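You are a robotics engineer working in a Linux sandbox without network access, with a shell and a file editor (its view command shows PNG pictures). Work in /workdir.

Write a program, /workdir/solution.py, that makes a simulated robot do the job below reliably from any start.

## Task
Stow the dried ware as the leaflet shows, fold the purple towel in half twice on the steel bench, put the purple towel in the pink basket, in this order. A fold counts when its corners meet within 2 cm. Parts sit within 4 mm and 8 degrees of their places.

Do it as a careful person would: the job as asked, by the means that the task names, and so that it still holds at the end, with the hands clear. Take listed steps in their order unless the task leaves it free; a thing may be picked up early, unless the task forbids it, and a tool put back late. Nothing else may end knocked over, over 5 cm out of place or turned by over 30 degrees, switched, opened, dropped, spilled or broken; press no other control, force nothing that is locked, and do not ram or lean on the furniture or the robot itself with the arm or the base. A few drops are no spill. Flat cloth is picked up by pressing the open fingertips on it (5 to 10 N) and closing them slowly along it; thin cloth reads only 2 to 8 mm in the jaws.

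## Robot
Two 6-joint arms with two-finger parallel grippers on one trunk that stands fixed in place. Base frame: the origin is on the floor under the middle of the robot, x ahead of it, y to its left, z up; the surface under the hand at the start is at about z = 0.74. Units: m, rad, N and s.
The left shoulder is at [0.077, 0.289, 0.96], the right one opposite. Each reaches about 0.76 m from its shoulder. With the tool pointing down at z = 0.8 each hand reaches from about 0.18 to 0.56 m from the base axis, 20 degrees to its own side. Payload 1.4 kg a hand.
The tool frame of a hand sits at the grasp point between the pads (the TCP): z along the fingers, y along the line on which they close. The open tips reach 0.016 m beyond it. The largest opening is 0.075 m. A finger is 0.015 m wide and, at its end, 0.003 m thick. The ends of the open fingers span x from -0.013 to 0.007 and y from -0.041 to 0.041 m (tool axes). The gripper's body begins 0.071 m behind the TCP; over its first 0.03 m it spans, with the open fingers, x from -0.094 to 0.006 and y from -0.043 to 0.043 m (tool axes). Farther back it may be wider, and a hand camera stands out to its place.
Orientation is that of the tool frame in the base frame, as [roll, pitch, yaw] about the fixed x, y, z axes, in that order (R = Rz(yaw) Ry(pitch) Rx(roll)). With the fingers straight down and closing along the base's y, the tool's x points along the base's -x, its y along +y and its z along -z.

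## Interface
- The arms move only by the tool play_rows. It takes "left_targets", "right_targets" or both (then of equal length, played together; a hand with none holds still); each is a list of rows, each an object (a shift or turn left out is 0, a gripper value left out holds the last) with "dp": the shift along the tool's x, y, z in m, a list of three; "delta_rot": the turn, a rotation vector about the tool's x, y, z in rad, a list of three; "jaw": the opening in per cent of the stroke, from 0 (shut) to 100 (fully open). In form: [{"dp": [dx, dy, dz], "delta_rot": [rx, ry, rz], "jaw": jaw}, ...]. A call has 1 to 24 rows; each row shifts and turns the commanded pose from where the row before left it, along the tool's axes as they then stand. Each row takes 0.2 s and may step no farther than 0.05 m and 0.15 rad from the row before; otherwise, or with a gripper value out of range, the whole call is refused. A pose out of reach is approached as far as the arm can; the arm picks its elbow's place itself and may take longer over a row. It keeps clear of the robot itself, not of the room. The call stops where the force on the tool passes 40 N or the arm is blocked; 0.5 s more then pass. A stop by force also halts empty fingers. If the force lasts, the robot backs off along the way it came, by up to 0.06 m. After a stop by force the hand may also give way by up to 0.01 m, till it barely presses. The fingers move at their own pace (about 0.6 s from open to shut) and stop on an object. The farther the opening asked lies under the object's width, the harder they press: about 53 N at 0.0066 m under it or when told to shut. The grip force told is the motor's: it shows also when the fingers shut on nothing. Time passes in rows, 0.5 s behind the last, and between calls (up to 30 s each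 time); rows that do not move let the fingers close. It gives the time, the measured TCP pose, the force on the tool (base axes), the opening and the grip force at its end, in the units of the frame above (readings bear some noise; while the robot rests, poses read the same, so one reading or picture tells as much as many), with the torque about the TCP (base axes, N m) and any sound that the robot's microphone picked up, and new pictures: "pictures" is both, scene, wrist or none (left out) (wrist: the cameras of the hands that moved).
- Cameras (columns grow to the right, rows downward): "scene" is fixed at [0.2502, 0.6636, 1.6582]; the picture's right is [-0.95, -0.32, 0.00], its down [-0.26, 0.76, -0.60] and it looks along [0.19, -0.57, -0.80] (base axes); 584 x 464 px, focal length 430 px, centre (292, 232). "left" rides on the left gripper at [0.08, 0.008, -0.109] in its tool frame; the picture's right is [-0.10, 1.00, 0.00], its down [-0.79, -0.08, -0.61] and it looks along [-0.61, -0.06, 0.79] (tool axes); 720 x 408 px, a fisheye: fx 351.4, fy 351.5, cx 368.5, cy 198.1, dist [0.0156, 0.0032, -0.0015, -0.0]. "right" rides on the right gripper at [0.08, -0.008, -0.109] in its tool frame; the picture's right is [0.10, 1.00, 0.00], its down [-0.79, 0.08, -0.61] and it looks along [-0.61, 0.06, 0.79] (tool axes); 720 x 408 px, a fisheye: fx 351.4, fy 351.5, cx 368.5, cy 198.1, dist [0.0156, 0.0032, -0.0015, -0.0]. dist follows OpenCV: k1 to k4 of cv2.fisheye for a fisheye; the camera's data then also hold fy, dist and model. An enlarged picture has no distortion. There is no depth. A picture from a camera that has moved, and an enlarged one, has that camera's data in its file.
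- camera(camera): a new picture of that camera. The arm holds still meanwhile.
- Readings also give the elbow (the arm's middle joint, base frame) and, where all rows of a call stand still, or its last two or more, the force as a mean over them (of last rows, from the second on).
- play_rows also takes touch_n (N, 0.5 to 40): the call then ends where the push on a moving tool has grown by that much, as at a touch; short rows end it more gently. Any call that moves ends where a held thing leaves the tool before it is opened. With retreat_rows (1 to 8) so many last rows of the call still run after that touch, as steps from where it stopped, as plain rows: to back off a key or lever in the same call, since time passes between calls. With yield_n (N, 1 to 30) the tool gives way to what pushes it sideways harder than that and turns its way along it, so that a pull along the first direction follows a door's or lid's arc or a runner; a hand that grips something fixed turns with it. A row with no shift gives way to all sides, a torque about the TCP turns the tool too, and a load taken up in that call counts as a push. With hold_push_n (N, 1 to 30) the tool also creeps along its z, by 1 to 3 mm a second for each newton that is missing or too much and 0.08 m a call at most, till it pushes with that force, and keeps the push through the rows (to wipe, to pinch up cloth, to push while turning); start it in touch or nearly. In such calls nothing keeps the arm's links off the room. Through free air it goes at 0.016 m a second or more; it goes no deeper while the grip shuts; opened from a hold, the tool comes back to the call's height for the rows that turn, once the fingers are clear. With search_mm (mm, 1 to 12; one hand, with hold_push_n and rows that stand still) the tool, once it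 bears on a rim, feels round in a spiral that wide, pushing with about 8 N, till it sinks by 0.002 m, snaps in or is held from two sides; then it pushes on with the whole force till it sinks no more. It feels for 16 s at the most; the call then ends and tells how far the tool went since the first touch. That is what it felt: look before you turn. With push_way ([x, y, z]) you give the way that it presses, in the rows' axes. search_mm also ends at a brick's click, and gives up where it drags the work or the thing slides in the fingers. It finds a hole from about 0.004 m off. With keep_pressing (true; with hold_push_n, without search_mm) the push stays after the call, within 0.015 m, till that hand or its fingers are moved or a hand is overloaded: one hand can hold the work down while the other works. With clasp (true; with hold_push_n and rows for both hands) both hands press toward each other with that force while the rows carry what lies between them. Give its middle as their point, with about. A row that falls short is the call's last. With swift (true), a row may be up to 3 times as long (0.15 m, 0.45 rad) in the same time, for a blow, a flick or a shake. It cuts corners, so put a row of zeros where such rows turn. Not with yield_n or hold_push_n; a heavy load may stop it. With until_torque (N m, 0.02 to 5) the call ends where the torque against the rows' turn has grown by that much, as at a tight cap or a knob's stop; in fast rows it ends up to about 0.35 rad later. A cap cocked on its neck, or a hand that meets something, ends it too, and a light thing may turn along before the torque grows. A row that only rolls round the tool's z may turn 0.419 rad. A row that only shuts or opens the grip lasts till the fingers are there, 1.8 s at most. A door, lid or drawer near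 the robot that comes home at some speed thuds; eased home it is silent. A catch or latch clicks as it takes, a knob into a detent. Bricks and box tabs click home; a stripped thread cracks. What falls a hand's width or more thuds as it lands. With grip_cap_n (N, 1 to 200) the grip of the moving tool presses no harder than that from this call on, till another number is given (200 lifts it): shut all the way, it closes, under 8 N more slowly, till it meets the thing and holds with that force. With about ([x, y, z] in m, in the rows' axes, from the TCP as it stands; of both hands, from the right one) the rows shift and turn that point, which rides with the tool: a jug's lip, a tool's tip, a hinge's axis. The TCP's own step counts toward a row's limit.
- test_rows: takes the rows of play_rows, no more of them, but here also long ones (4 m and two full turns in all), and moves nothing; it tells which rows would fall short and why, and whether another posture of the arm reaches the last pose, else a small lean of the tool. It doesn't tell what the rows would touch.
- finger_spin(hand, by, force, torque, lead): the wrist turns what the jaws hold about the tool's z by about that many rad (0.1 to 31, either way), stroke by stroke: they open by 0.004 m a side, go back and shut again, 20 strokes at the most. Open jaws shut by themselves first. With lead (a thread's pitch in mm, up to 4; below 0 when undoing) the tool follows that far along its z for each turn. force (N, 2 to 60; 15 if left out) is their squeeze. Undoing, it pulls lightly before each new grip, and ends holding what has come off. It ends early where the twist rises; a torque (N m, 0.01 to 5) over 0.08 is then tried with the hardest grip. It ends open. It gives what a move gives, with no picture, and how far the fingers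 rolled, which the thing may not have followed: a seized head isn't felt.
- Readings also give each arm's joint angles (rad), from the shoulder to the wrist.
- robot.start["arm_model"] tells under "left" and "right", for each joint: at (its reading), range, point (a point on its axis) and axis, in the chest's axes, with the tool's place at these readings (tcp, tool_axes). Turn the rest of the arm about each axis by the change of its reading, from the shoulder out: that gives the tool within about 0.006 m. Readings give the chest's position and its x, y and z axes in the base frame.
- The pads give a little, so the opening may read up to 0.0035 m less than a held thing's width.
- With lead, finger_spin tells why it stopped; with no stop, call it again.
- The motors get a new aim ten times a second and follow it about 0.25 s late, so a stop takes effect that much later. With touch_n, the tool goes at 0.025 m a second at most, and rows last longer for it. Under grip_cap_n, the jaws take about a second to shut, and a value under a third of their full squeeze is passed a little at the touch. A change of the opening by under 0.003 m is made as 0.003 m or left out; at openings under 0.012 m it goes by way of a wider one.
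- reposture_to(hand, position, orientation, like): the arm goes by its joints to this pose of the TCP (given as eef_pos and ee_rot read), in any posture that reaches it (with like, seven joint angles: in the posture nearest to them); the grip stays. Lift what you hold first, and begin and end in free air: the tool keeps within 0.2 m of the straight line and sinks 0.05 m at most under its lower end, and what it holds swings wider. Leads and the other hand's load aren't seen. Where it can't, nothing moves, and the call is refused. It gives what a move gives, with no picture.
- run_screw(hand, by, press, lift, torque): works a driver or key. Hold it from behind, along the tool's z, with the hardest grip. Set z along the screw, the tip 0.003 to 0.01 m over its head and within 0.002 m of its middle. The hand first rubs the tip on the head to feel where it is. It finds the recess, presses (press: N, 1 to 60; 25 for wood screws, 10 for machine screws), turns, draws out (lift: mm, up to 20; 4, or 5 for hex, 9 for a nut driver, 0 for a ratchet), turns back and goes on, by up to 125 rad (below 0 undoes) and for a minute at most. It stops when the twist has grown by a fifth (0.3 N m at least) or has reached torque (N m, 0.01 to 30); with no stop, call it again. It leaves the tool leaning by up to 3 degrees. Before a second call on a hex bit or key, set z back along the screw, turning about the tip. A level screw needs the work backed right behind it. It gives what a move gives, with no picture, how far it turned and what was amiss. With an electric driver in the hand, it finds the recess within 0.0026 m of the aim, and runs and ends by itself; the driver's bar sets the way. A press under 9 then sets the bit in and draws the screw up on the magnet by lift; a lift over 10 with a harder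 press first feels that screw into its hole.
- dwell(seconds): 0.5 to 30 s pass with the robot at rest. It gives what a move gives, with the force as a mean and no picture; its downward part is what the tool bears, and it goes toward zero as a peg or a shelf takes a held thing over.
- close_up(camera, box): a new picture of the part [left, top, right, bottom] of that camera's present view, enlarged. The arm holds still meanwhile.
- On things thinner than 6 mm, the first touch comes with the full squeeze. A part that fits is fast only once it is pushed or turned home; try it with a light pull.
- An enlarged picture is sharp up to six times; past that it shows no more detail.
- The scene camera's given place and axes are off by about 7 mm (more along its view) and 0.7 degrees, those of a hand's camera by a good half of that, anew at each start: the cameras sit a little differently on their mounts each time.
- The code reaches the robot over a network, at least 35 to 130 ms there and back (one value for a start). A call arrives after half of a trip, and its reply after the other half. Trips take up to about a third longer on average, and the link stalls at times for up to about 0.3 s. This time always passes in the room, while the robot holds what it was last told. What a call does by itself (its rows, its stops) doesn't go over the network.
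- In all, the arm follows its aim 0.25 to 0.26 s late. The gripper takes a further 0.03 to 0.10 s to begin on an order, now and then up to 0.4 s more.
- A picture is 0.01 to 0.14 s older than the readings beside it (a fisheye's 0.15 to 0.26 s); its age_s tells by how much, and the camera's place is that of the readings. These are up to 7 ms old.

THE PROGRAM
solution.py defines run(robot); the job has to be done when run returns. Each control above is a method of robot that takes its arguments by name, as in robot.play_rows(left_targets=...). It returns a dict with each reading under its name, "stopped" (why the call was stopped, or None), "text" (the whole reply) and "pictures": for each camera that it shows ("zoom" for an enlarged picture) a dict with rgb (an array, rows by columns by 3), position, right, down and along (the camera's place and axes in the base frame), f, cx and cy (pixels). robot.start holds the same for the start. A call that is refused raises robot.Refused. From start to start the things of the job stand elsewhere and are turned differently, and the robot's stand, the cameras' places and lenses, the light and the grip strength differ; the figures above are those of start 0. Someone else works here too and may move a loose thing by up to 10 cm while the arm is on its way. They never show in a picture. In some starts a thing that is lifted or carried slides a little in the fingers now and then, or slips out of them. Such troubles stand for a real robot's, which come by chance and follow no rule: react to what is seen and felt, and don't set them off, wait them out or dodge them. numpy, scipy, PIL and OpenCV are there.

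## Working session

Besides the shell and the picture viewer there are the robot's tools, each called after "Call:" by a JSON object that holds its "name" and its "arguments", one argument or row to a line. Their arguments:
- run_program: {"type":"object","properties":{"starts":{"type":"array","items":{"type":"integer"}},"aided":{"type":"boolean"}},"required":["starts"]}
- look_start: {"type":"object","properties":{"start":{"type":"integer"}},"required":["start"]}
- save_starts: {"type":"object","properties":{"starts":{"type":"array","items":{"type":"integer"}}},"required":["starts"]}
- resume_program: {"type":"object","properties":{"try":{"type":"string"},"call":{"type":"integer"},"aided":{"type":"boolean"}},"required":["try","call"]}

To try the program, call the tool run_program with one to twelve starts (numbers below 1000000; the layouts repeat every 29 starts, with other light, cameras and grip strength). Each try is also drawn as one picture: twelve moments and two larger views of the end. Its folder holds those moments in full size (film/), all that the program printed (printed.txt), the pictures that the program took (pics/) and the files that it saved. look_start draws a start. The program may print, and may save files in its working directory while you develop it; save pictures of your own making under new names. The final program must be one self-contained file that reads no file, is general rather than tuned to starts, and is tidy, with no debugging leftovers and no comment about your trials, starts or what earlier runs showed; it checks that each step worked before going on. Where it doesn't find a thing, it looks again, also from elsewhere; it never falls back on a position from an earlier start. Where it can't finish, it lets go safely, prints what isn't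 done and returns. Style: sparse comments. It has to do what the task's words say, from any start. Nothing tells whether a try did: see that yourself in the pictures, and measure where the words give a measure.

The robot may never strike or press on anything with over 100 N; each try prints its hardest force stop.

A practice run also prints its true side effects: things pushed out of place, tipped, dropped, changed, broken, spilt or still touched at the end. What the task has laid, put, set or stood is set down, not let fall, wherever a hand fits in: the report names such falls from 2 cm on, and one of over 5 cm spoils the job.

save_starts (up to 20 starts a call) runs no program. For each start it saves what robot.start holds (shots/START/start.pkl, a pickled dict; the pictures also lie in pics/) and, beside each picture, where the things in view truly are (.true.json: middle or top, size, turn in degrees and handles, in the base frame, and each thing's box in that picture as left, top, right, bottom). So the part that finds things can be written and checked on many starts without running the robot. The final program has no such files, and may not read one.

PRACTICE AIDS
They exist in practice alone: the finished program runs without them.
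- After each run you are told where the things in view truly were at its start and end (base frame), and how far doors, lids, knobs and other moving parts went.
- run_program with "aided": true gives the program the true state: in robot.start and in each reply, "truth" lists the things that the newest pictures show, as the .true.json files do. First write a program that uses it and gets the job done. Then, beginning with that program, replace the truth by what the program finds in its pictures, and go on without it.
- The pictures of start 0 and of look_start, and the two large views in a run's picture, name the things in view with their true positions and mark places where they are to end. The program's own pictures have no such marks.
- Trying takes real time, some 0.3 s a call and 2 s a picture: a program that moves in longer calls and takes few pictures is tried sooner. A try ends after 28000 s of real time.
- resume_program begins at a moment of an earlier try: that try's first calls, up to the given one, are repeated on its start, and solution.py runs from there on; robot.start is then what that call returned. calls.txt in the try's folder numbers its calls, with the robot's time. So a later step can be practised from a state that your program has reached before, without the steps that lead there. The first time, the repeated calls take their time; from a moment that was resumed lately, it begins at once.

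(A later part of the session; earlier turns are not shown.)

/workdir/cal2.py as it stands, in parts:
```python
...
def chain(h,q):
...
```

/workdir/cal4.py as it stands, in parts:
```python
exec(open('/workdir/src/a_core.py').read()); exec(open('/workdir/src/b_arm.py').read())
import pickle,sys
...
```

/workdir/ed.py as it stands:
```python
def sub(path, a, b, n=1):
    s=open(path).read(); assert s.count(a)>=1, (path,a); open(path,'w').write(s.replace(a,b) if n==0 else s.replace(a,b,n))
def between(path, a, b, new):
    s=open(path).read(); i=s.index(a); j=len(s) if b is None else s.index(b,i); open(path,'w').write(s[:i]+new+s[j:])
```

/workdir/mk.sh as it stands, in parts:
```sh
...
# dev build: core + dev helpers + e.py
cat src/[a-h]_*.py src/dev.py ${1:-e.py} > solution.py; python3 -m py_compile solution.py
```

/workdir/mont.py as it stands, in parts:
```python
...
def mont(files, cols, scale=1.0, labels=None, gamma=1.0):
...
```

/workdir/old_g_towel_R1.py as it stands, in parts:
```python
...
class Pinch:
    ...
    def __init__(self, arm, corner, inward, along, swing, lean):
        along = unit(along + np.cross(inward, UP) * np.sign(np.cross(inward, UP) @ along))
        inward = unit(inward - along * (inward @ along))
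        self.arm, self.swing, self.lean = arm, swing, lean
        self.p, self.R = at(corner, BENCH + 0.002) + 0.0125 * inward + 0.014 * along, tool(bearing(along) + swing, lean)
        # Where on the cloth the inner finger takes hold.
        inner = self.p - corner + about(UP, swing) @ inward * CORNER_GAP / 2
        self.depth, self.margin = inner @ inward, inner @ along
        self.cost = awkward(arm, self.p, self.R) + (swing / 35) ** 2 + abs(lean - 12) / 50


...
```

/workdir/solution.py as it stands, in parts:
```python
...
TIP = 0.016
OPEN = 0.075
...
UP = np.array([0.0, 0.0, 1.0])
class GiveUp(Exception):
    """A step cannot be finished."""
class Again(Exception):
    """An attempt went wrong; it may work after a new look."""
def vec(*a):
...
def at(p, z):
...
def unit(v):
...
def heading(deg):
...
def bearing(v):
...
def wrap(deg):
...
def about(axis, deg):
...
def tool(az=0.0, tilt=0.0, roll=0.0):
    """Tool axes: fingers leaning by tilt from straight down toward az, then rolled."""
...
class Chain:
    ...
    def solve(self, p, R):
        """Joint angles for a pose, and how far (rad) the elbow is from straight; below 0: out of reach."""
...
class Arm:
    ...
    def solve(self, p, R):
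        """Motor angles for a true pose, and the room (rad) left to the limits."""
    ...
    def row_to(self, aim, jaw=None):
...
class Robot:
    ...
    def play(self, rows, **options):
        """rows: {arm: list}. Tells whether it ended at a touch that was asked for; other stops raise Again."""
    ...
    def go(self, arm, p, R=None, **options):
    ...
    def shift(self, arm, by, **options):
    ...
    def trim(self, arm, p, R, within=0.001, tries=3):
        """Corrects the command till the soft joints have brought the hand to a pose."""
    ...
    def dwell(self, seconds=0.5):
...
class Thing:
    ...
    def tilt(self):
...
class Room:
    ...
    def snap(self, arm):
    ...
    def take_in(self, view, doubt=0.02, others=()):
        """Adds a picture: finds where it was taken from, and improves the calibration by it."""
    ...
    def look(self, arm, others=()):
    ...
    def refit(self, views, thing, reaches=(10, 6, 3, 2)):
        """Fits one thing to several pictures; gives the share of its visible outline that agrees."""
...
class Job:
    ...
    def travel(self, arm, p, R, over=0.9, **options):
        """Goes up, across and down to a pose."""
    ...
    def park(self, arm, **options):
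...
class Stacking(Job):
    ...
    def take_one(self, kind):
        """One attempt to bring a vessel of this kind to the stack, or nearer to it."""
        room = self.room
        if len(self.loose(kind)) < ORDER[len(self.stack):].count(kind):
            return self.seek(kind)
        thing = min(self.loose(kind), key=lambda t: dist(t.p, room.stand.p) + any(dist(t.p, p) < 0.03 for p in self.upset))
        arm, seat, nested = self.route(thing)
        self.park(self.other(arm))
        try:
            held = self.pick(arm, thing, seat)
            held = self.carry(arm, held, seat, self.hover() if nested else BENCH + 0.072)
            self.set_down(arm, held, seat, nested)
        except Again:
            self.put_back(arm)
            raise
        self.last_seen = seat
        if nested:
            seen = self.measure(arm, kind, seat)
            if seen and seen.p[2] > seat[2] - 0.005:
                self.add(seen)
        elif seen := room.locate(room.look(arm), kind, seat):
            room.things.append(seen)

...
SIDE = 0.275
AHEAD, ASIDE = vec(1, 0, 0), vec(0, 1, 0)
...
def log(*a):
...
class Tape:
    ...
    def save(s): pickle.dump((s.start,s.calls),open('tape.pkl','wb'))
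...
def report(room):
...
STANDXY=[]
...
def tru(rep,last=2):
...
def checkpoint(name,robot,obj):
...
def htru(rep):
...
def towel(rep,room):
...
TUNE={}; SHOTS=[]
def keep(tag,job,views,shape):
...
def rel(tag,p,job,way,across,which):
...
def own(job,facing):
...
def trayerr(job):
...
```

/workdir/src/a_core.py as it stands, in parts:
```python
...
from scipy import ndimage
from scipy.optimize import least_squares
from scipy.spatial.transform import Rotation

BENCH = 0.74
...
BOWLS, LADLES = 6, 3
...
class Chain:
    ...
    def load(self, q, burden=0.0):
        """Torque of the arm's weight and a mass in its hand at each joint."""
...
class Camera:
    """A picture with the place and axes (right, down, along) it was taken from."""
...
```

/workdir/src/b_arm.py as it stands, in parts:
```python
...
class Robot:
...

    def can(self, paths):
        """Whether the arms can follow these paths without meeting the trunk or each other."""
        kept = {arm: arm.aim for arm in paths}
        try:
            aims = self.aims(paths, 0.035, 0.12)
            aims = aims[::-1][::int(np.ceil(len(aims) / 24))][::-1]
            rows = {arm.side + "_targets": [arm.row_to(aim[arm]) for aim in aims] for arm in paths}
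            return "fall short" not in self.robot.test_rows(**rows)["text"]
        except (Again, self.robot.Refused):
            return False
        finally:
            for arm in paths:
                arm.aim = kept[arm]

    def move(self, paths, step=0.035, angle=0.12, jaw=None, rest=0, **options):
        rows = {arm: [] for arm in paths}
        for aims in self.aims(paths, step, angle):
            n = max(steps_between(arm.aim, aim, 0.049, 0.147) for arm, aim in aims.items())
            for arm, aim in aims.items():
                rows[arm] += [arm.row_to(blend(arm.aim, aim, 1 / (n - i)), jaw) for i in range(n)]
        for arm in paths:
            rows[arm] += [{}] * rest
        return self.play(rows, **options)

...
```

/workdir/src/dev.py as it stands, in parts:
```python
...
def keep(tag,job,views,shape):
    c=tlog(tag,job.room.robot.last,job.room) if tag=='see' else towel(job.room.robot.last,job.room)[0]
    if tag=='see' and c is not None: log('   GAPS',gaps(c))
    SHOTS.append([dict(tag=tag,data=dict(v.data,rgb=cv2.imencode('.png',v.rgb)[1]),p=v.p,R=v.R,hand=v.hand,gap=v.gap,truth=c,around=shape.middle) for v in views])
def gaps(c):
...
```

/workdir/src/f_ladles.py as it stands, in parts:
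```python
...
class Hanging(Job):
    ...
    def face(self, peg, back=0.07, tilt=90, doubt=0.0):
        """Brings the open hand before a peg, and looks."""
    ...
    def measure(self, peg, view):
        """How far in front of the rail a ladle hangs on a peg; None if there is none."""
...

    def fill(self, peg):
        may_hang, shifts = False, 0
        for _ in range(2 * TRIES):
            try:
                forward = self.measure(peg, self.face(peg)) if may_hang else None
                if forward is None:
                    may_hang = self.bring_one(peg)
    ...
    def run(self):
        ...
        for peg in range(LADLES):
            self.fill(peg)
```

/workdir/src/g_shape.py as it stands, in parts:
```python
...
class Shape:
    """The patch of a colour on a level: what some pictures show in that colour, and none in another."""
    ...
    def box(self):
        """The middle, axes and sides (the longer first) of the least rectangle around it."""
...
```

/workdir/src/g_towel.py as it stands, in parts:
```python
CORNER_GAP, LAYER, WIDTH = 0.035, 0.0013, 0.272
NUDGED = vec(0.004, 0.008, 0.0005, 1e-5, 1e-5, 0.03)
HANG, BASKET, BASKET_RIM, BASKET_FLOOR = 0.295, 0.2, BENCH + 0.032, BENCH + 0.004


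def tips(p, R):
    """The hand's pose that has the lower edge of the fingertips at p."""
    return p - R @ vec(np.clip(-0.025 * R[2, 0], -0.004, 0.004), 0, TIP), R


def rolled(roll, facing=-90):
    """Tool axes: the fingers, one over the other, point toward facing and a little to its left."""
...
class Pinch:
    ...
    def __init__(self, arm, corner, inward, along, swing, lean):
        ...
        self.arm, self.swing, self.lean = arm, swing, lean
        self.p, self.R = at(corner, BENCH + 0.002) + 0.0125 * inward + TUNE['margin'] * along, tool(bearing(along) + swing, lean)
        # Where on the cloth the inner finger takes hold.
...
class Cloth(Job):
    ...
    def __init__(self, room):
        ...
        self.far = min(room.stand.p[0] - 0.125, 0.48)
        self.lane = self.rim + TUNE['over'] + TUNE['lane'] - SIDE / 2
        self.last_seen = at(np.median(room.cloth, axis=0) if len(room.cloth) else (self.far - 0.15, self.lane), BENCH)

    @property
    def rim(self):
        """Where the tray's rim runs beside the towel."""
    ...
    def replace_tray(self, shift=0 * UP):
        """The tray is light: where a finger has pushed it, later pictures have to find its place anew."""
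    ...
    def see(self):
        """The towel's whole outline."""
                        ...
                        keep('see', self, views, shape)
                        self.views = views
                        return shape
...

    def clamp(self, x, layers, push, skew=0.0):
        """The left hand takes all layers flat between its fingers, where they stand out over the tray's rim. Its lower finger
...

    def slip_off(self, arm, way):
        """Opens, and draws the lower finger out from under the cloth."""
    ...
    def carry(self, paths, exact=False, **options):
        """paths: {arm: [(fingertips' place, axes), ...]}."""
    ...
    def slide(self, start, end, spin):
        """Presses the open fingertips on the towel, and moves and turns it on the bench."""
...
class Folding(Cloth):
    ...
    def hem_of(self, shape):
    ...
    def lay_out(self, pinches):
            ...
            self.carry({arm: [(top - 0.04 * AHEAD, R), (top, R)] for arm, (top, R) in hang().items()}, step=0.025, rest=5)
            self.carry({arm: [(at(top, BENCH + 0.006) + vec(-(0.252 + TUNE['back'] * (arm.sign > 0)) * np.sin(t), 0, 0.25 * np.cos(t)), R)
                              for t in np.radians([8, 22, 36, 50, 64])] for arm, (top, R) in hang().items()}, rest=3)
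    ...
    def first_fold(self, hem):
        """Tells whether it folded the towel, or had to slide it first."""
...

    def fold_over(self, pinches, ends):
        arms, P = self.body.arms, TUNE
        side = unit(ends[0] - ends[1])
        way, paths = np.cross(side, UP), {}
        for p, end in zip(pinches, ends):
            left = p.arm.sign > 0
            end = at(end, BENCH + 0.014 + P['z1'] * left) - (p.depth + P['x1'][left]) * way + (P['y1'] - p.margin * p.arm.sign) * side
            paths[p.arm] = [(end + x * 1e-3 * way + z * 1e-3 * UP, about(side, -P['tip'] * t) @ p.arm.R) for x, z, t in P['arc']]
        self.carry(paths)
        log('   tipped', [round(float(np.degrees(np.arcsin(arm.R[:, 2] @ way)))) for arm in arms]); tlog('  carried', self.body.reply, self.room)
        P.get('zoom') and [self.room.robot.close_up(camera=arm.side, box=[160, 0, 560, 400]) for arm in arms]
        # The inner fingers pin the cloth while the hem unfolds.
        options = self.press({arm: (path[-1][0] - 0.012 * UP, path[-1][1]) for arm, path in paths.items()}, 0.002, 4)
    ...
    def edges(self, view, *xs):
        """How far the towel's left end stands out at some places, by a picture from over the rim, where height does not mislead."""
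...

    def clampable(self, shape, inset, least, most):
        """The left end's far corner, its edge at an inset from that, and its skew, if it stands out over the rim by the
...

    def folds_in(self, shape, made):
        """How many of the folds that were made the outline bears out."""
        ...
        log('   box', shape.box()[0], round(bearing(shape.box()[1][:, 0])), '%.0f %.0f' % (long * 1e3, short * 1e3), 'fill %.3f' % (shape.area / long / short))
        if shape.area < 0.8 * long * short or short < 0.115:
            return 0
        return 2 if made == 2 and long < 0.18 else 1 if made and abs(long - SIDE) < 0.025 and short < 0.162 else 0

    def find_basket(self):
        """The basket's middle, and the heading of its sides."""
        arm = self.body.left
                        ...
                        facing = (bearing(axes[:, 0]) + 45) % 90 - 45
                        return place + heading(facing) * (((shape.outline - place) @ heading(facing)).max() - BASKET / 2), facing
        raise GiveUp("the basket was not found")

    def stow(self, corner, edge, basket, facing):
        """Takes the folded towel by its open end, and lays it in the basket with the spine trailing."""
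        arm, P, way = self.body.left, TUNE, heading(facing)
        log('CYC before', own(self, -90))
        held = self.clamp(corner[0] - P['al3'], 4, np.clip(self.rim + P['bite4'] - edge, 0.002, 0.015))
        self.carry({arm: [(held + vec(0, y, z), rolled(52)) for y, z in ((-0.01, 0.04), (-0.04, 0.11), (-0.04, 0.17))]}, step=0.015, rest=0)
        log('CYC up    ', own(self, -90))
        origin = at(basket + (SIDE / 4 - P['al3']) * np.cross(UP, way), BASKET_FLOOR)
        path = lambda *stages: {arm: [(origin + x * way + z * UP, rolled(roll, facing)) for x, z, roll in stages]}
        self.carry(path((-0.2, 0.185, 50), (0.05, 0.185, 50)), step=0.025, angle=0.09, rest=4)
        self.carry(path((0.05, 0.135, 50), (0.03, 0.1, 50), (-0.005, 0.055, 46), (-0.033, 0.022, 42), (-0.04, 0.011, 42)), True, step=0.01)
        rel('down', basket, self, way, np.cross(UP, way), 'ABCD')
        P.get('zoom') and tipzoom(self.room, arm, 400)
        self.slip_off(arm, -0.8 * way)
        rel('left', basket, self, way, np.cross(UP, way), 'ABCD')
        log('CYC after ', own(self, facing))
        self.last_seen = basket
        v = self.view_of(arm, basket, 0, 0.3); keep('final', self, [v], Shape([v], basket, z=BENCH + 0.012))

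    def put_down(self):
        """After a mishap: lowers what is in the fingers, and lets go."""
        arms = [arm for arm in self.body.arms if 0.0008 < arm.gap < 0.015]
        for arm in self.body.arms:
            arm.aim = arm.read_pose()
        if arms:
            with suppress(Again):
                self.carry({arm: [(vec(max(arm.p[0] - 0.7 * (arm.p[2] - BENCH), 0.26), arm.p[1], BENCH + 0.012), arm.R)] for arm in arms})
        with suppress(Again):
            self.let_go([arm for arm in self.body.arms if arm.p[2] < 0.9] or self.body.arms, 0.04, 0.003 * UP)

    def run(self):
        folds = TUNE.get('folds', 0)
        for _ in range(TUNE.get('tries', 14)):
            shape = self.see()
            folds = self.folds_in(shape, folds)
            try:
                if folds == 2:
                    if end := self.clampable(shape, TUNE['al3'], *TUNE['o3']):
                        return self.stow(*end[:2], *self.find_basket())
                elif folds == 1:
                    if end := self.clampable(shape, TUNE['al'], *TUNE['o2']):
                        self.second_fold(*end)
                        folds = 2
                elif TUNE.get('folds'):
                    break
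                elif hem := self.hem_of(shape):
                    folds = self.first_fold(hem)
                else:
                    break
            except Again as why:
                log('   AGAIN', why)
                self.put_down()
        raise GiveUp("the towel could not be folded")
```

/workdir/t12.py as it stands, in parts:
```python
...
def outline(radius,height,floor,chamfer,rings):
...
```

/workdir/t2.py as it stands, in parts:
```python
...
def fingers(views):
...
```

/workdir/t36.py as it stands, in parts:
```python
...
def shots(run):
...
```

```bash
cd /workdir; for d in runs/082_*; do echo ${d:9} $(grep ' box ' $d/log.txt | sed -e 's/.*\] *//' -e 's/fill //' | tr '\n' '|'); done; cat off.py | head -40; cat > t46.py <<'G'
from off import *
from mont import mont
import glob,sys
ims=[]
for d in sorted(glob.glob('runs/%s_*'%sys.argv[1])):
    S=[s for s in pickle.load(open(d+'/shots.pkl','rb')) if s[0]['tag']=='final']
    if not S: continue
    s=S[-1][0]; data=dict(s['data'],rgb=cv2.imdecode(s['data']['rgb'],1)); v=Camera(data,s['p'],s['R'])
    sh=Shape([v],s['around'],z=BENCH+.012); b=Shape([v],s['around'],pink,BASKET_RIM)
    print(d[9:],sh.box()[2],'%.2f'%(sh.area/np.prod(sh.box()[2])),'%.2f'%sh.sure.mean(),b.box()[2],(sh.box()[0]-b.box()[0])[:2])
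    ims.append(data['rgb'][:,150:570,::-1])
cv2.imwrite('v/a.png',mont(ims,5,.7))
G
python3 t46.py 082
```

```text
start116 93 243 196 0.656|99 251 207 0.664|89 272 141 0.942|176 150 125 0.927|
start117 94 243 197 0.658|90 271 140 0.967|90 273 143 0.951|90 272 144 0.945|178 152 124 0.928|179 152 122 0.922|
start118 93 244 197 0.658|79 243 215 0.679|89 272 141 0.956|176 157 125 0.909|
start119 93 244 196 0.658|91 249 210 0.637|90 270 141 0.954|176 155 125 0.891|
start120 93 244 197 0.657|90 251 209 0.652|90 267 141 0.955|91 273 142 0.950|88 269 144 0.943|178 147 136 0.933|178 147 123 0.940|
start121 93 244 196 0.656|93 250 205 0.667|89 276 142 0.943|180 143 129 0.920|
start122 93 243 197 0.661|90 272 141 0.950|176 156 128 0.887|
start124 93 244 197 0.657|90 249 202 0.678|91 277 142 0.945|178 148 130 0.936|179 148 127 0.926|
start125 93 243 196 0.657|89 266 138 0.917|90 261 137 0.912|176 155 119 0.858|
start127 94 244 197 0.659|91 269 140 0.958|91 272 145 0.941|90 270 146 0.935|176 153 130 0.930|178 152 124 0.928|
import glob
for f in sorted(glob.glob('/workdir/src/[a-h]_*.py')): exec(compile(open(f).read(),f,'exec'))
import pickle,sys,json,os,time,io
exec(open('/workdir/src/dev.py').read().replace("open('log.txt','w')","sys.stdout if os.environ.get('LOG') else io.StringIO()"))
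from mont import mont
np.set_printoptions(precision=4,suppress=True,linewidth=200)
class Fake:
    def __init__(s,n): s.start=pickle.load(open(f'/workdir/shots/{n}/start.pkl','rb')) if isinstance(n,int) else n
def truth(n):
    T={}
    for f in glob.glob(f'/workdir/shots/{n%29}/**/*.true.json',recursive=True):
        t=json.load(open(f))
        for o in (t if isinstance(t,list) else t['things']): T[(o['name'],tuple(o.get('centre',o.get('top'))))]=o
    return list(T.values())
def stand_xy(n): return vec(*[t for t in truth(n) if 'stand' in t['name']][0]['centre'][:2],0)
def true_things(n):
    S=stand_xy(n); o=[]
    for k,ps in ((BOWL,[(-245,391),(-356,492),(-356,290),(-134,492),(-134,290),(-355,-487)]),(LARGE_BASIN,[(-173,-451)]),(SMALL_BASIN,[(-330,-314)]),(TRAY,[(-245,391),(-245,-389)])):
        for p in ps: o.append(Thing(k,S+at(vec(*p)/1000,k.foot),spread=vec(4e-4,4e-4,2e-4,1e-5,1e-5,1e-5)))
    return o
def rect(cam,o,e1,e2,w,h,res,grid=0.02,gamma=0.7):
    "image of the plane o+e1*s+e2*t; s right, t down"
    s,t=np.meshgrid((np.arange(int(w/res))+.5)*res,(np.arange(int(h/res))+.5)*res)
    P=vec(*o)+s[...,None]*vec(*e1)+t[...,None]*vec(*e2); u=cam.project(P)
    im=sample(cam.rgb,u)[...,::-1]*cam.sees(u)[...,None]; im=np.ascontiguousarray((255*(im/255.)**gamma).astype(np.uint8))
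    if grid:
        for a in np.arange(0,w,grid):
            for c in np.arange(0,h,grid): cv2.circle(im,(int(a/res),int(c/res)),1,(0,255,255) if abs(a/grid%5)>.01 or abs(c/grid%5)>.01 else (0,0,255),-1)
    return im
def draw(cam,P,col=(0,255,0),im=None,r=1,gamma=0.7,k=1):
    if im is None:
        im=np.ascontiguousarray((255*(cam.rgb[...,::-1]/255.)**gamma).astype(np.uint8))
        if k!=1: im=cv2.resize(im,None,fx=k,fy=k,interpolation=cv2.INTER_CUBIC)
    U=np.atleast_2d(P); U=cam.project(U) if U.shape[-1]==3 else U
    for u in U.reshape(-1,2)*k:
        if np.all(np.abs(u)<5000): cv2.circle(im,(int((u[0]-.5)*16),int((u[1]-.5)*16)),int(r*16),col,-1,cv2.LINE_AA,4)
    return im
def show(v,things=None,k=1,r=.8):
    im=draw(v,np.zeros((0,2)),k=k)
    for t in (v.marks if things is None else things):
start116 [0.1643 0.1357] 0.82 1.00 [0.2083 0.2059] [0.0345 0.0059]
start117 [0.1637 0.145 ] 0.85 1.00 [0.21   0.2068] [ 0.0267 -0.0003]
start118 [0.1547 0.1408] 0.80 1.00 [0.206  0.1974] [0.0158 0.0172]
start119 [0.1567 0.1468] 0.86 1.00 [0.2057 0.2034] [0.0104 0.0125]
start120 [0.1521 0.1458] 0.88 1.00 [0.2111 0.2068] [0.0279 0.0054]
start121 [0.1547 0.142 ] 0.85 0.99 [0.212 0.207] [0.0189 0.0015]
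start122 [0.1604 0.1424] 0.87 1.00 [0.208  0.2057] [0.0183 0.0049]
start124 [0.156  0.1427] 0.88 1.00 [0.2052 0.205 ] [0.0102 0.0089]
start125 [0.1676 0.1562] 0.86 1.00 [0.2068 0.2055] [ 0.014 -0.002]
start127 [0.1646 0.1399] 0.83 1.00 [0.215  0.2078] [0.0374 0.0114]
```

View /workdir/v/a.png

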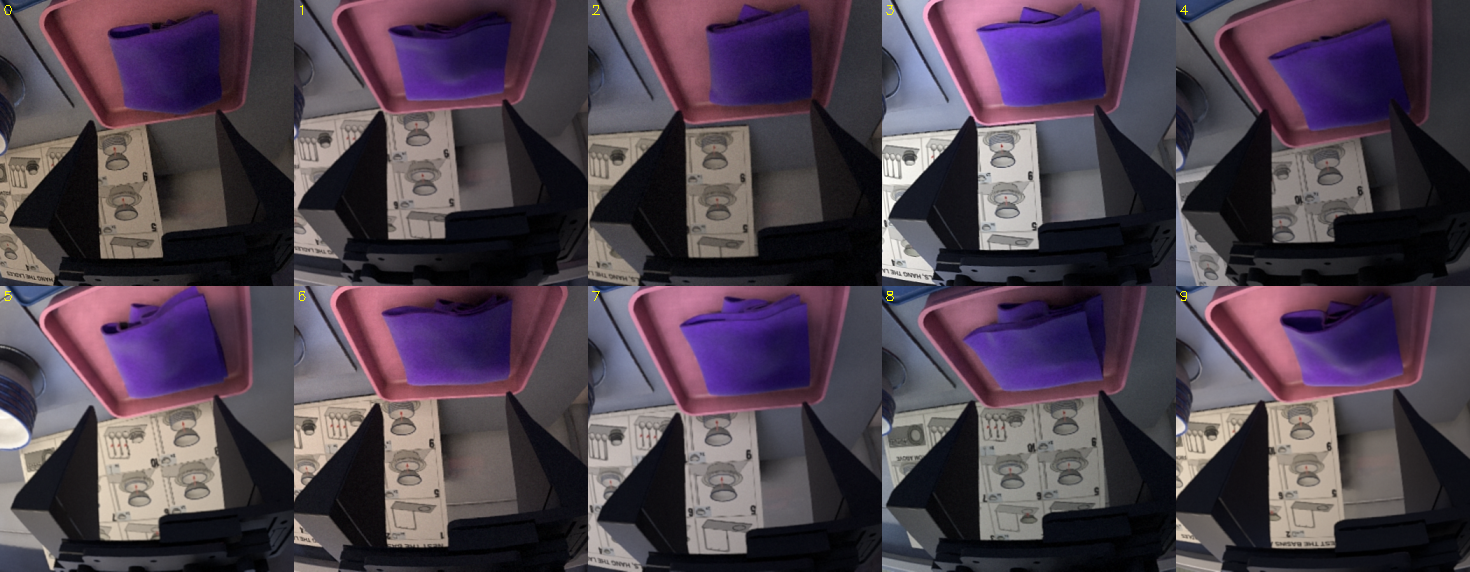

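```bash
cd /workdir; cp src/g_towel.py old_g_towel_082.py; python3 - <<'G'
from ed import *
f='src/g_towel.py'
sub(f,'''HANG, BASKET, BASKET_RIM, BASKET_FLOOR = 0.295, 0.2, BENCH + 0.032, BENCH + 0.004
''','''HANG, BASKET, BASKET_RIM, BASKET_FLOOR = 0.295, 0.2, BENCH + 0.032, BENCH + 0.004
# How far the towel's left end should stand out over the tray's rim: when spread, and after the second fold.
OVER, FREE = 0.008, 0.014
# By the number of layers: how far from the corner they are clamped, the overhang that this needs, and the finger's reach under them.
CLAMPS = {2: (0.062, (0.006, 0.019), 0.015), 4: (0.045, (0.007, 0.02), 0.023)}
# The hem's way over the first fold: ahead of its end, above it, and the fingers' tilt.
ARC = ((-0.108, 0.076, 0), (-0.062, 0.07, 3), (-0.025, 0.049, 6), (-0.003, 0.027, 8), (0.009, 0.011, 10), (0.017, 0, 10))
''')
sub(f,"TUNE['margin'] * along","0.014 * along")
sub(f,"self.rim + TUNE['over'] + TUNE['lane'] - SIDE / 2","self.rim + OVER + 0.009 - SIDE / 2")
between(f,'    def clamp(self','    def slip_off','''    def clamp(self, corner, edge, layers, skew=0.0):
        """The left hand takes all layers flat between its fingers, where they stand out over the tray's rim. Its lower finger
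        gets deeper under them by pushing the rim ahead. Gives the place of the fingertips on the cloth."""
        body, arm, (inset, _, bite) = self.body, self.body.left, CLAMPS[layers]
        here, wide = vec(corner[0] - inset, self.rim, BENCH), 0.04 + 0.005 * layers
        push = np.clip(self.rim + bite - edge, 0.001 * (layers - 2), 0.004 * layers - 0.0005)

        def pose(out, z, gap=wide, roll=64):
            """By the place of the lower fingertip."""
            R = rolled(roll, skew - 90)
            return here + vec(0, out, z) - R @ vec(0.002, gap / 2 + 0.002, TIP), R

        self.park(body.right)
        self.travel(arm, *pose(0.055, 0.03), 0.88, jaw=wide, rest=3)
        self.room.look(arm)
        here[1], out = self.rim, 0.0095 - push
        rel('before', here, self, AHEAD, ASIDE, 'ABCD'); trayerr(self)
        body.go(arm, *pose(0.035, 0.0072), step=0.01, rest=1)
        body.trim(arm, *pose(0.035, 0.0062), 0.001, 1)
        body.shift(arm, (out - 0.035) * ASIDE, step=0.004, rest=1)
        body.trim(arm, *pose(out, 0.0062), 0.002, 1)
        self.replace_tray(min(0, (arm.p - pose(0.006, 0)[0])[1]) * ASIDE)
        log('   REL in', ((arm.p - pose(0, 0)[0]) * 1e3).round(1), arm.force); trayerr(self)
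        body.go(arm, *pose(out, 0.015), step=0.003)
        stages = np.linspace((out, 0.015, wide, 64), (out - 0.006, 0.015, 0, 52), 13)[1:]
        with suppress(Again):
            body.play({arm: [arm.row_to(arm.chain.pose(arm.solve(*pose(*stage))[0]), stage[2]) for stage in stages] + [{}]})
        rel('shut', here, self, AHEAD, ASIDE, 'ABCD'); log('   REL gap %.1f' % (1e3 * arm.gap), ((arm.p + TIP * arm.R[:, 2] - here) * 1e3).round(1))
        if arm.gap < (layers - 0.5) * LAYER:
            self.slip_off(arm, ASIDE)
            raise Again("not all layers are in the fingers")
        return arm.p + TIP * arm.R[:, 2]

''')
sub(f,"TUNE['back']","0.005")
sub(f,"TUNE['over']","OVER")
between(f,'    def fold_over','        log(\'   tipped','''    def fold_over(self, pinches, ends):
        """Lays the hem on the two corners that lie; on the rim, the left one is higher and springs back farther."""
        arms, side = self.body.arms, unit(ends[0] - ends[1])
        way, paths = np.cross(side, UP), {}
        for p, end, height, short in zip(pinches, ends, (0.023, 0.014), (0.018, 0.01)):
            end = at(end, BENCH + height) - (p.depth + short) * way + (0.0045 - p.margin * p.arm.sign) * side
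            paths[p.arm] = [(end + x * way + z * UP, about(side, -tilt) @ p.arm.R) for x, z, tilt in ARC]
        self.carry(paths)
''')
sub(f,"on the rim, the left one is higher and springs back farther","the left one lies higher, on the rim")
between(f,"        log('   tipped","        # The inner fingers pin","")
between(f,'    def clampable','    def folds_in','''    def clampable(self, shape, layers):
        """The left end's far corner, its edge where it is clamped, and its skew, if it stands out over the rim by the right
        amount; else slides it so."""
        arm, (_, axes, _), (inset, (least, most), _) = self.body.left, shape.box(), CLAMPS[layers]
        skew = wrap(2 * bearing(axes[:, 0]) - 180) / 2 * (layers == 2)
        x = shape.outline[shape.outline[:, 1] > shape.outline[:, 1].max() - 0.06, 0].max()
        if abs(skew) > 30 or abs(shape.outline[:, 1].max() - self.rim) > 0.12:
            raise GiveUp("the folded towel is out of place")
        self.travel(arm, vec(x - 0.085, self.rim + 0.008, 0.9), tool(), jaw=OPEN, rest=3)
        view = self.room.snap(arm)
        self.room.refit([view], self.tray, (16, 10, 6, 3))
        corner, edge = self.edges(self.room.take_in(view), x - 0.02, x - inset)
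        if least < edge - self.rim < most and abs(skew) < 6:
            return vec(x, corner, BENCH), edge, skew
        short, pivot = self.rim + (least + most) / 2 - edge, vec(x - inset, edge, BENCH)
        # The cloth lags behind the fingers, the more so when it is drawn back over the rim.
        short += -0.007 if short < 0 else 0.001 * layers * 1.5 - 0.001
        self.slide(shape.middle, pivot + short * ASIDE + about(UP, -skew) @ (shape.middle - pivot), -skew)

    def second_fold(self, corner, edge, skew):
        """The left hand hangs the strip by its left end, lays the other end over the rim, and folds it back."""
        arm, held = self.body.left, self.clamp(corner, edge, 2, skew)
        here, reach = vec(held[0], self.rim, BENCH), edge - held[1] - 0.201
        path = lambda origin, *stages: {arm: [(origin + vec(0, y, z), rolled(roll)) for y, z, roll in stages]}
        self.carry(path(here, (-0.005, 0.05, 50), (-0.03, 0.15, 40)), rest=0)
        for _ in range(4):
            self.carry(path(here, (-0.03, HANG, 30)), rest=0)
            self.carry(path(here, (0.085, HANG, 30)), step=0.015, rest=6)
            rel('hung', here, self, AHEAD, ASIDE, 'ABCD')
            self.carry(path(here, (0.05, 0.255, 28), (-0.015, 0.225, 26), (-0.075, 0.19, 24), (-0.125, 0.14, 22), (reach, 0.1, 20)),
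                       True, step=0.015)
            rel('laid', here, self, AHEAD, ASIDE, 'ABCD')
            self.carry(path(here, (-0.1, 0.115, 25), (-0.05, 0.1, 35)), step=0.014, rest=3)
            view = self.room.snap(arm)
            self.room.refit([view], self.tray, (16, 10, 6, 3))
            target, middle = self.edges(view, corner[0] - 0.015, corner[0] - 0.035)
            if 0.003 < middle - self.rim < 0.03:
                break
            reach += 0.5 * (self.rim + FREE - middle)
        end = vec(held[0] + 0.001, target - 0.8 * (corner[1] - held[1]), BENCH + 0.023)
        log('   REL depth %.1f %.1f' % ((corner[1] - held[1]) * 1e3, (edge - held[1]) * 1e3))
        self.carry(path(end, (-0.03, 0.05, 50), (0, 0.022, 55), (0, 0, 55)), True, step=0.012)
        rel('tips', arm.p + TIP * arm.R[:, 2], self, AHEAD, ASIDE, 'ABCD')
        self.slip_off(arm, ASIDE)
        self.last_seen = end - SIDE / 4 * ASIDE

''')
sub(f,"        short += -0.007 if short < 0 else 0.001 * layers * 1.5 - 0.001\n","        short += -0.007 if short < 0 else 0.001 if layers == 2 else 0.006\n")
sub(f,"        # The cloth lags behind the fingers, the more so when it is drawn back over the rim.\n","        # The cloth lags behind the fingers.\n")
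sub(f,"2 if made == 2 and long < 0.18 else 1 if made and abs(long - SIDE) < 0.025 and short < 0.162 else 0","2 if made == 2 and long < 0.175 else 1 if made and abs(long - SIDE) < 0.022 and short < 0.158 else 0")
sub(f,"short < 0.115","short < 0.11")
between(f,'    def stow','    def put_down','''    def stow(self, corner, edge, basket, facing):
        """Takes the folded towel by its open end, and lays it in the basket with the spine trailing."""
        arm, way = self.body.left, heading(facing)
        log('CYC before', own(self, -90))
        held = self.clamp(corner, edge, 4)
        self.carry({arm: [(held + vec(0, y, z), rolled(52)) for y, z in ((-0.01, 0.04), (-0.04, 0.11), (-0.04, 0.17))]}, step=0.015, rest=0)
        log('CYC up    ', own(self, -90), arm.gap)
        origin = at(basket + (SIDE / 4 - CLAMPS[4][0]) * np.cross(UP, way), BASKET_FLOOR)
        path = lambda *stages: {arm: [(origin + x * way + z * UP, rolled(roll, facing)) for x, z, roll in stages]}
        self.carry(path((-0.2, 0.185, 50)), step=0.025, angle=0.09, rest=3)
        keep('staged', self, [self.room.snap(arm)], Shape([self.views[0]], self.last_seen))
        self.carry(path((0.05, 0.185, 50)), step=0.025, rest=4)
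        keep('staged', self, [self.room.snap(arm)], Shape([self.views[0]], self.last_seen))
        self.carry(path((0.05, 0.135, 50), (0.03, 0.1, 50), (-0.005, 0.055, 46), (-0.033, 0.022, 42), (-0.04, 0.011, 42)), True, step=0.01)
        rel('down', basket, self, way, np.cross(UP, way), 'ABCD')
        self.slip_off(arm, -0.8 * way)
        rel('left', basket, self, way, np.cross(UP, way), 'ABCD')
        log('CYC after ', own(self, facing))

    def check_basket(self):
        """Makes sure that the towel lies folded within the basket."""
        basket, facing, views = self.find_basket()
        shape = Shape(views, basket, z=BENCH + 0.02)
        keep('final', self, views, shape)
        log('   FINAL', shape.box()[2], np.abs((shape.outline - basket) @ about(UP, facing))[:, :2].max(0))
        if np.abs((shape.outline - basket) @ about(UP, facing))[:, :2].max() > BASKET / 2 + 0.02 or shape.box()[2][0] > 0.19:
            raise GiveUp("the towel does not lie folded within the basket")

''')
sub(f,'''        """The basket's middle, and the heading of its sides."""''','''        """The basket's middle, the heading of its sides, and the pictures that show it."""''')
sub(f,"- BASKET / 2), facing\n","- BASKET / 2), facing, views\n")
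between(f,'    def run(self):',None,'''    def run(self):
        folds = 0
        for _ in range(16):
            try:
                shape = self.see()
                folds = self.folds_in(shape, folds)
                if folds == 2:
                    if end := self.clampable(shape, 4):
                        self.stow(*end[:2], *self.find_basket()[:2])
                        return self.check_basket()
                elif folds == 1:
                    if end := self.clampable(shape, 2):
                        self.second_fold(*end)
                        folds = 2
                elif hem := self.hem_of(shape):
                    folds = self.first_fold(hem)
                else:
                    break
            except Again as why:
                log('   AGAIN', why)
                self.put_down()
        raise GiveUp("the towel could not be folded")
''')
G
grep -n "TUNE\|P\[\|P\.get" src/[a-h]*.py
cat > strip.py <<'G'
"builds the tidy solution from src/"
import glob,re,ast,sys
DEBUG=('log','tlog','keep','rel','trayerr','state','own')
src=''.join(open(f).read() for f in sorted(glob.glob('src/[a-h]_*.py')))
def dbg(n):
    if isinstance(n,ast.Expr) and isinstance(n.value,ast.Call) and getattr(n.value.func,'id','') in DEBUG: return True
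    if isinstance(n,ast.If) and not n.orelse and all(map(dbg,n.body)): return True
    if isinstance(n,ast.Assign) and ast.unparse(n)=='self.views = views': return True
tree=ast.parse(src); drop=set(); keep=set()
for n in ast.walk(tree):
    if isinstance(n,ast.stmt) and dbg(n): drop|=set(range(n.lineno,n.end_lineno+1))
out='\n'.join(l for i,l in enumerate(src.split('\n'),1) if i not in drop)
out=out.replace('except Again as why:\n','except Again:\n')
class T(ast.NodeTransformer):
    def visit(s,n):
        if isinstance(n,ast.stmt) and dbg(n): return None
        if isinstance(n,ast.ExceptHandler) and getattr(n.type,'id','')=='Again': n.name=None
        return s.generic_visit(n)
assert ast.dump(T().visit(tree))==ast.dump(ast.parse(out))
out=re.sub(r'\n{4,}','\n\n\n',out)
open(sys.argv[1] if len(sys.argv)>1 else 'solution.py','w').write(out)
import builtins
t=ast.parse(out); names={n.id for n in ast.walk(t) if isinstance(n,ast.Name) and isinstance(n.ctx,ast.Load)}
defs={n.id for n in ast.walk(t) if isinstance(n,ast.Name) and not isinstance(n.ctx,ast.Load)}|{n.name for n in ast.walk(t) if isinstance(n,(ast.FunctionDef,ast.ClassDef,ast.ExceptHandler))}|{n.arg for n in ast.walk(t) if isinstance(n,ast.arg)}|{a.asname or a.name for n in ast.walk(t) if isinstance(n,(ast.Import,ast.ImportFrom)) for a in n.names}
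attrs={n.attr for n in ast.walk(t) if isinstance(n,ast.Attribute) and isinstance(n.ctx,ast.Load)}
print('undefined',names-defs-set(dir(builtins)),'unused',{d for d in defs-names-attrs if d and not d.startswith('_')},len(out.split('\n')),'lines, longest',max(map(len,out.split('\n'))))
G
python3 strip.py /tmp/final.py
cat > e11.py <<'G'
real_run=run
def staged(cls,tag):
  class S(cls):
    def run(s):
      r=s.room.robot
      for c in r.calls: tru(c[2]); towel(c[2],s.room)
      s.room.sxy=STANDXY[0]
      if tag=='1': report(s.room)
      else: s.body.dwell(); checkpoint('room'+tag,r,s.room)
      try: super().run()
      except Exception as e: log('END',tag,repr(e),s.body.reply['time_s']); raise
      log('DONE'+tag,tru(r.last,9) if tag=='1' else htru(r.last),s.body.reply['time_s'],'wall %.0f'%(time.time()-T0))
  return S
T0=time.time()
STEPS=[(n,staged(c,str(i+1))) for i,(n,c) in enumerate(STEPS)]
def run(robot):
  robot=Tape(robot)
  try: real_run(robot)
  finally: log('wall %.0f cpu %.0f'%(time.time()-T0,time.process_time())); robot.save(); pickle.dump(SHOTS,open('shots.pkl','wb'))
G
grep -n "self.views" src/g_towel.py
```

```text
src/dev.py:98:TUNE={}; SHOTS=[]
undefined set() unused {'force', 'least_squares', 'can'} 2361 lines, longest 143
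111:                        self.views = views
434:        keep('staged', self, [self.room.snap(arm)], Shape([self.views[0]], self.last_seen))
436:        keep('staged', self, [self.room.snap(arm)], Shape([self.views[0]], self.last_seen))
```

```bash
cd /workdir; python3 - <<'G'
from ed import *
sub('src/a_core.py','from scipy.optimize import least_squares\n','')
between('src/b_arm.py','    def can(self','    def move(self','')
between('src/b_arm.py','    @property\n    def force','    @property\n    def pose','')
open('src/dev.py','a').write('Arm.force=property(lambda s:np.array(s.reply[s.side+"_force"],float))\n')
sub('src/dev.py','around=shape.middle)','around=shape and shape.middle)')
f='src/g_towel.py'
sub(f,"Shape([self.views[0]], self.last_seen))","None)",0)
sub(f,"                        self.views = views\n","")
f='src/f_ladles.py'
sub(f,'''    def fill(self, peg):
        may_hang, shifts = False, 0
''','''    def fill(self, peg, may_hang):
        """Sees to it that a ladle hangs at its place on a peg."""
        shifts = 0
''')
sub(f,"forward = self.measure(peg, self.face(peg)) if may_hang else None","forward = (self.measure(peg, self.face(peg)) or self.measure(peg, self.face(peg, 0.05))) if may_hang else None")
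sub(f,'''            self.fill(peg)
''','''            self.fill(peg, False)
        for peg in reversed(range(LADLES - 1)):
            self.fill(peg, True)
        self.body.shift(self.arm, -0.04 * self.arm.R[:, 2])
        self.park(self.arm)
''')
G
grep -n least_squares src/*.py; python3 strip.py /tmp/final.py; ./mk.sh e11.py
```

```text
undefined set() unused set() 2347 lines, longest 143
```

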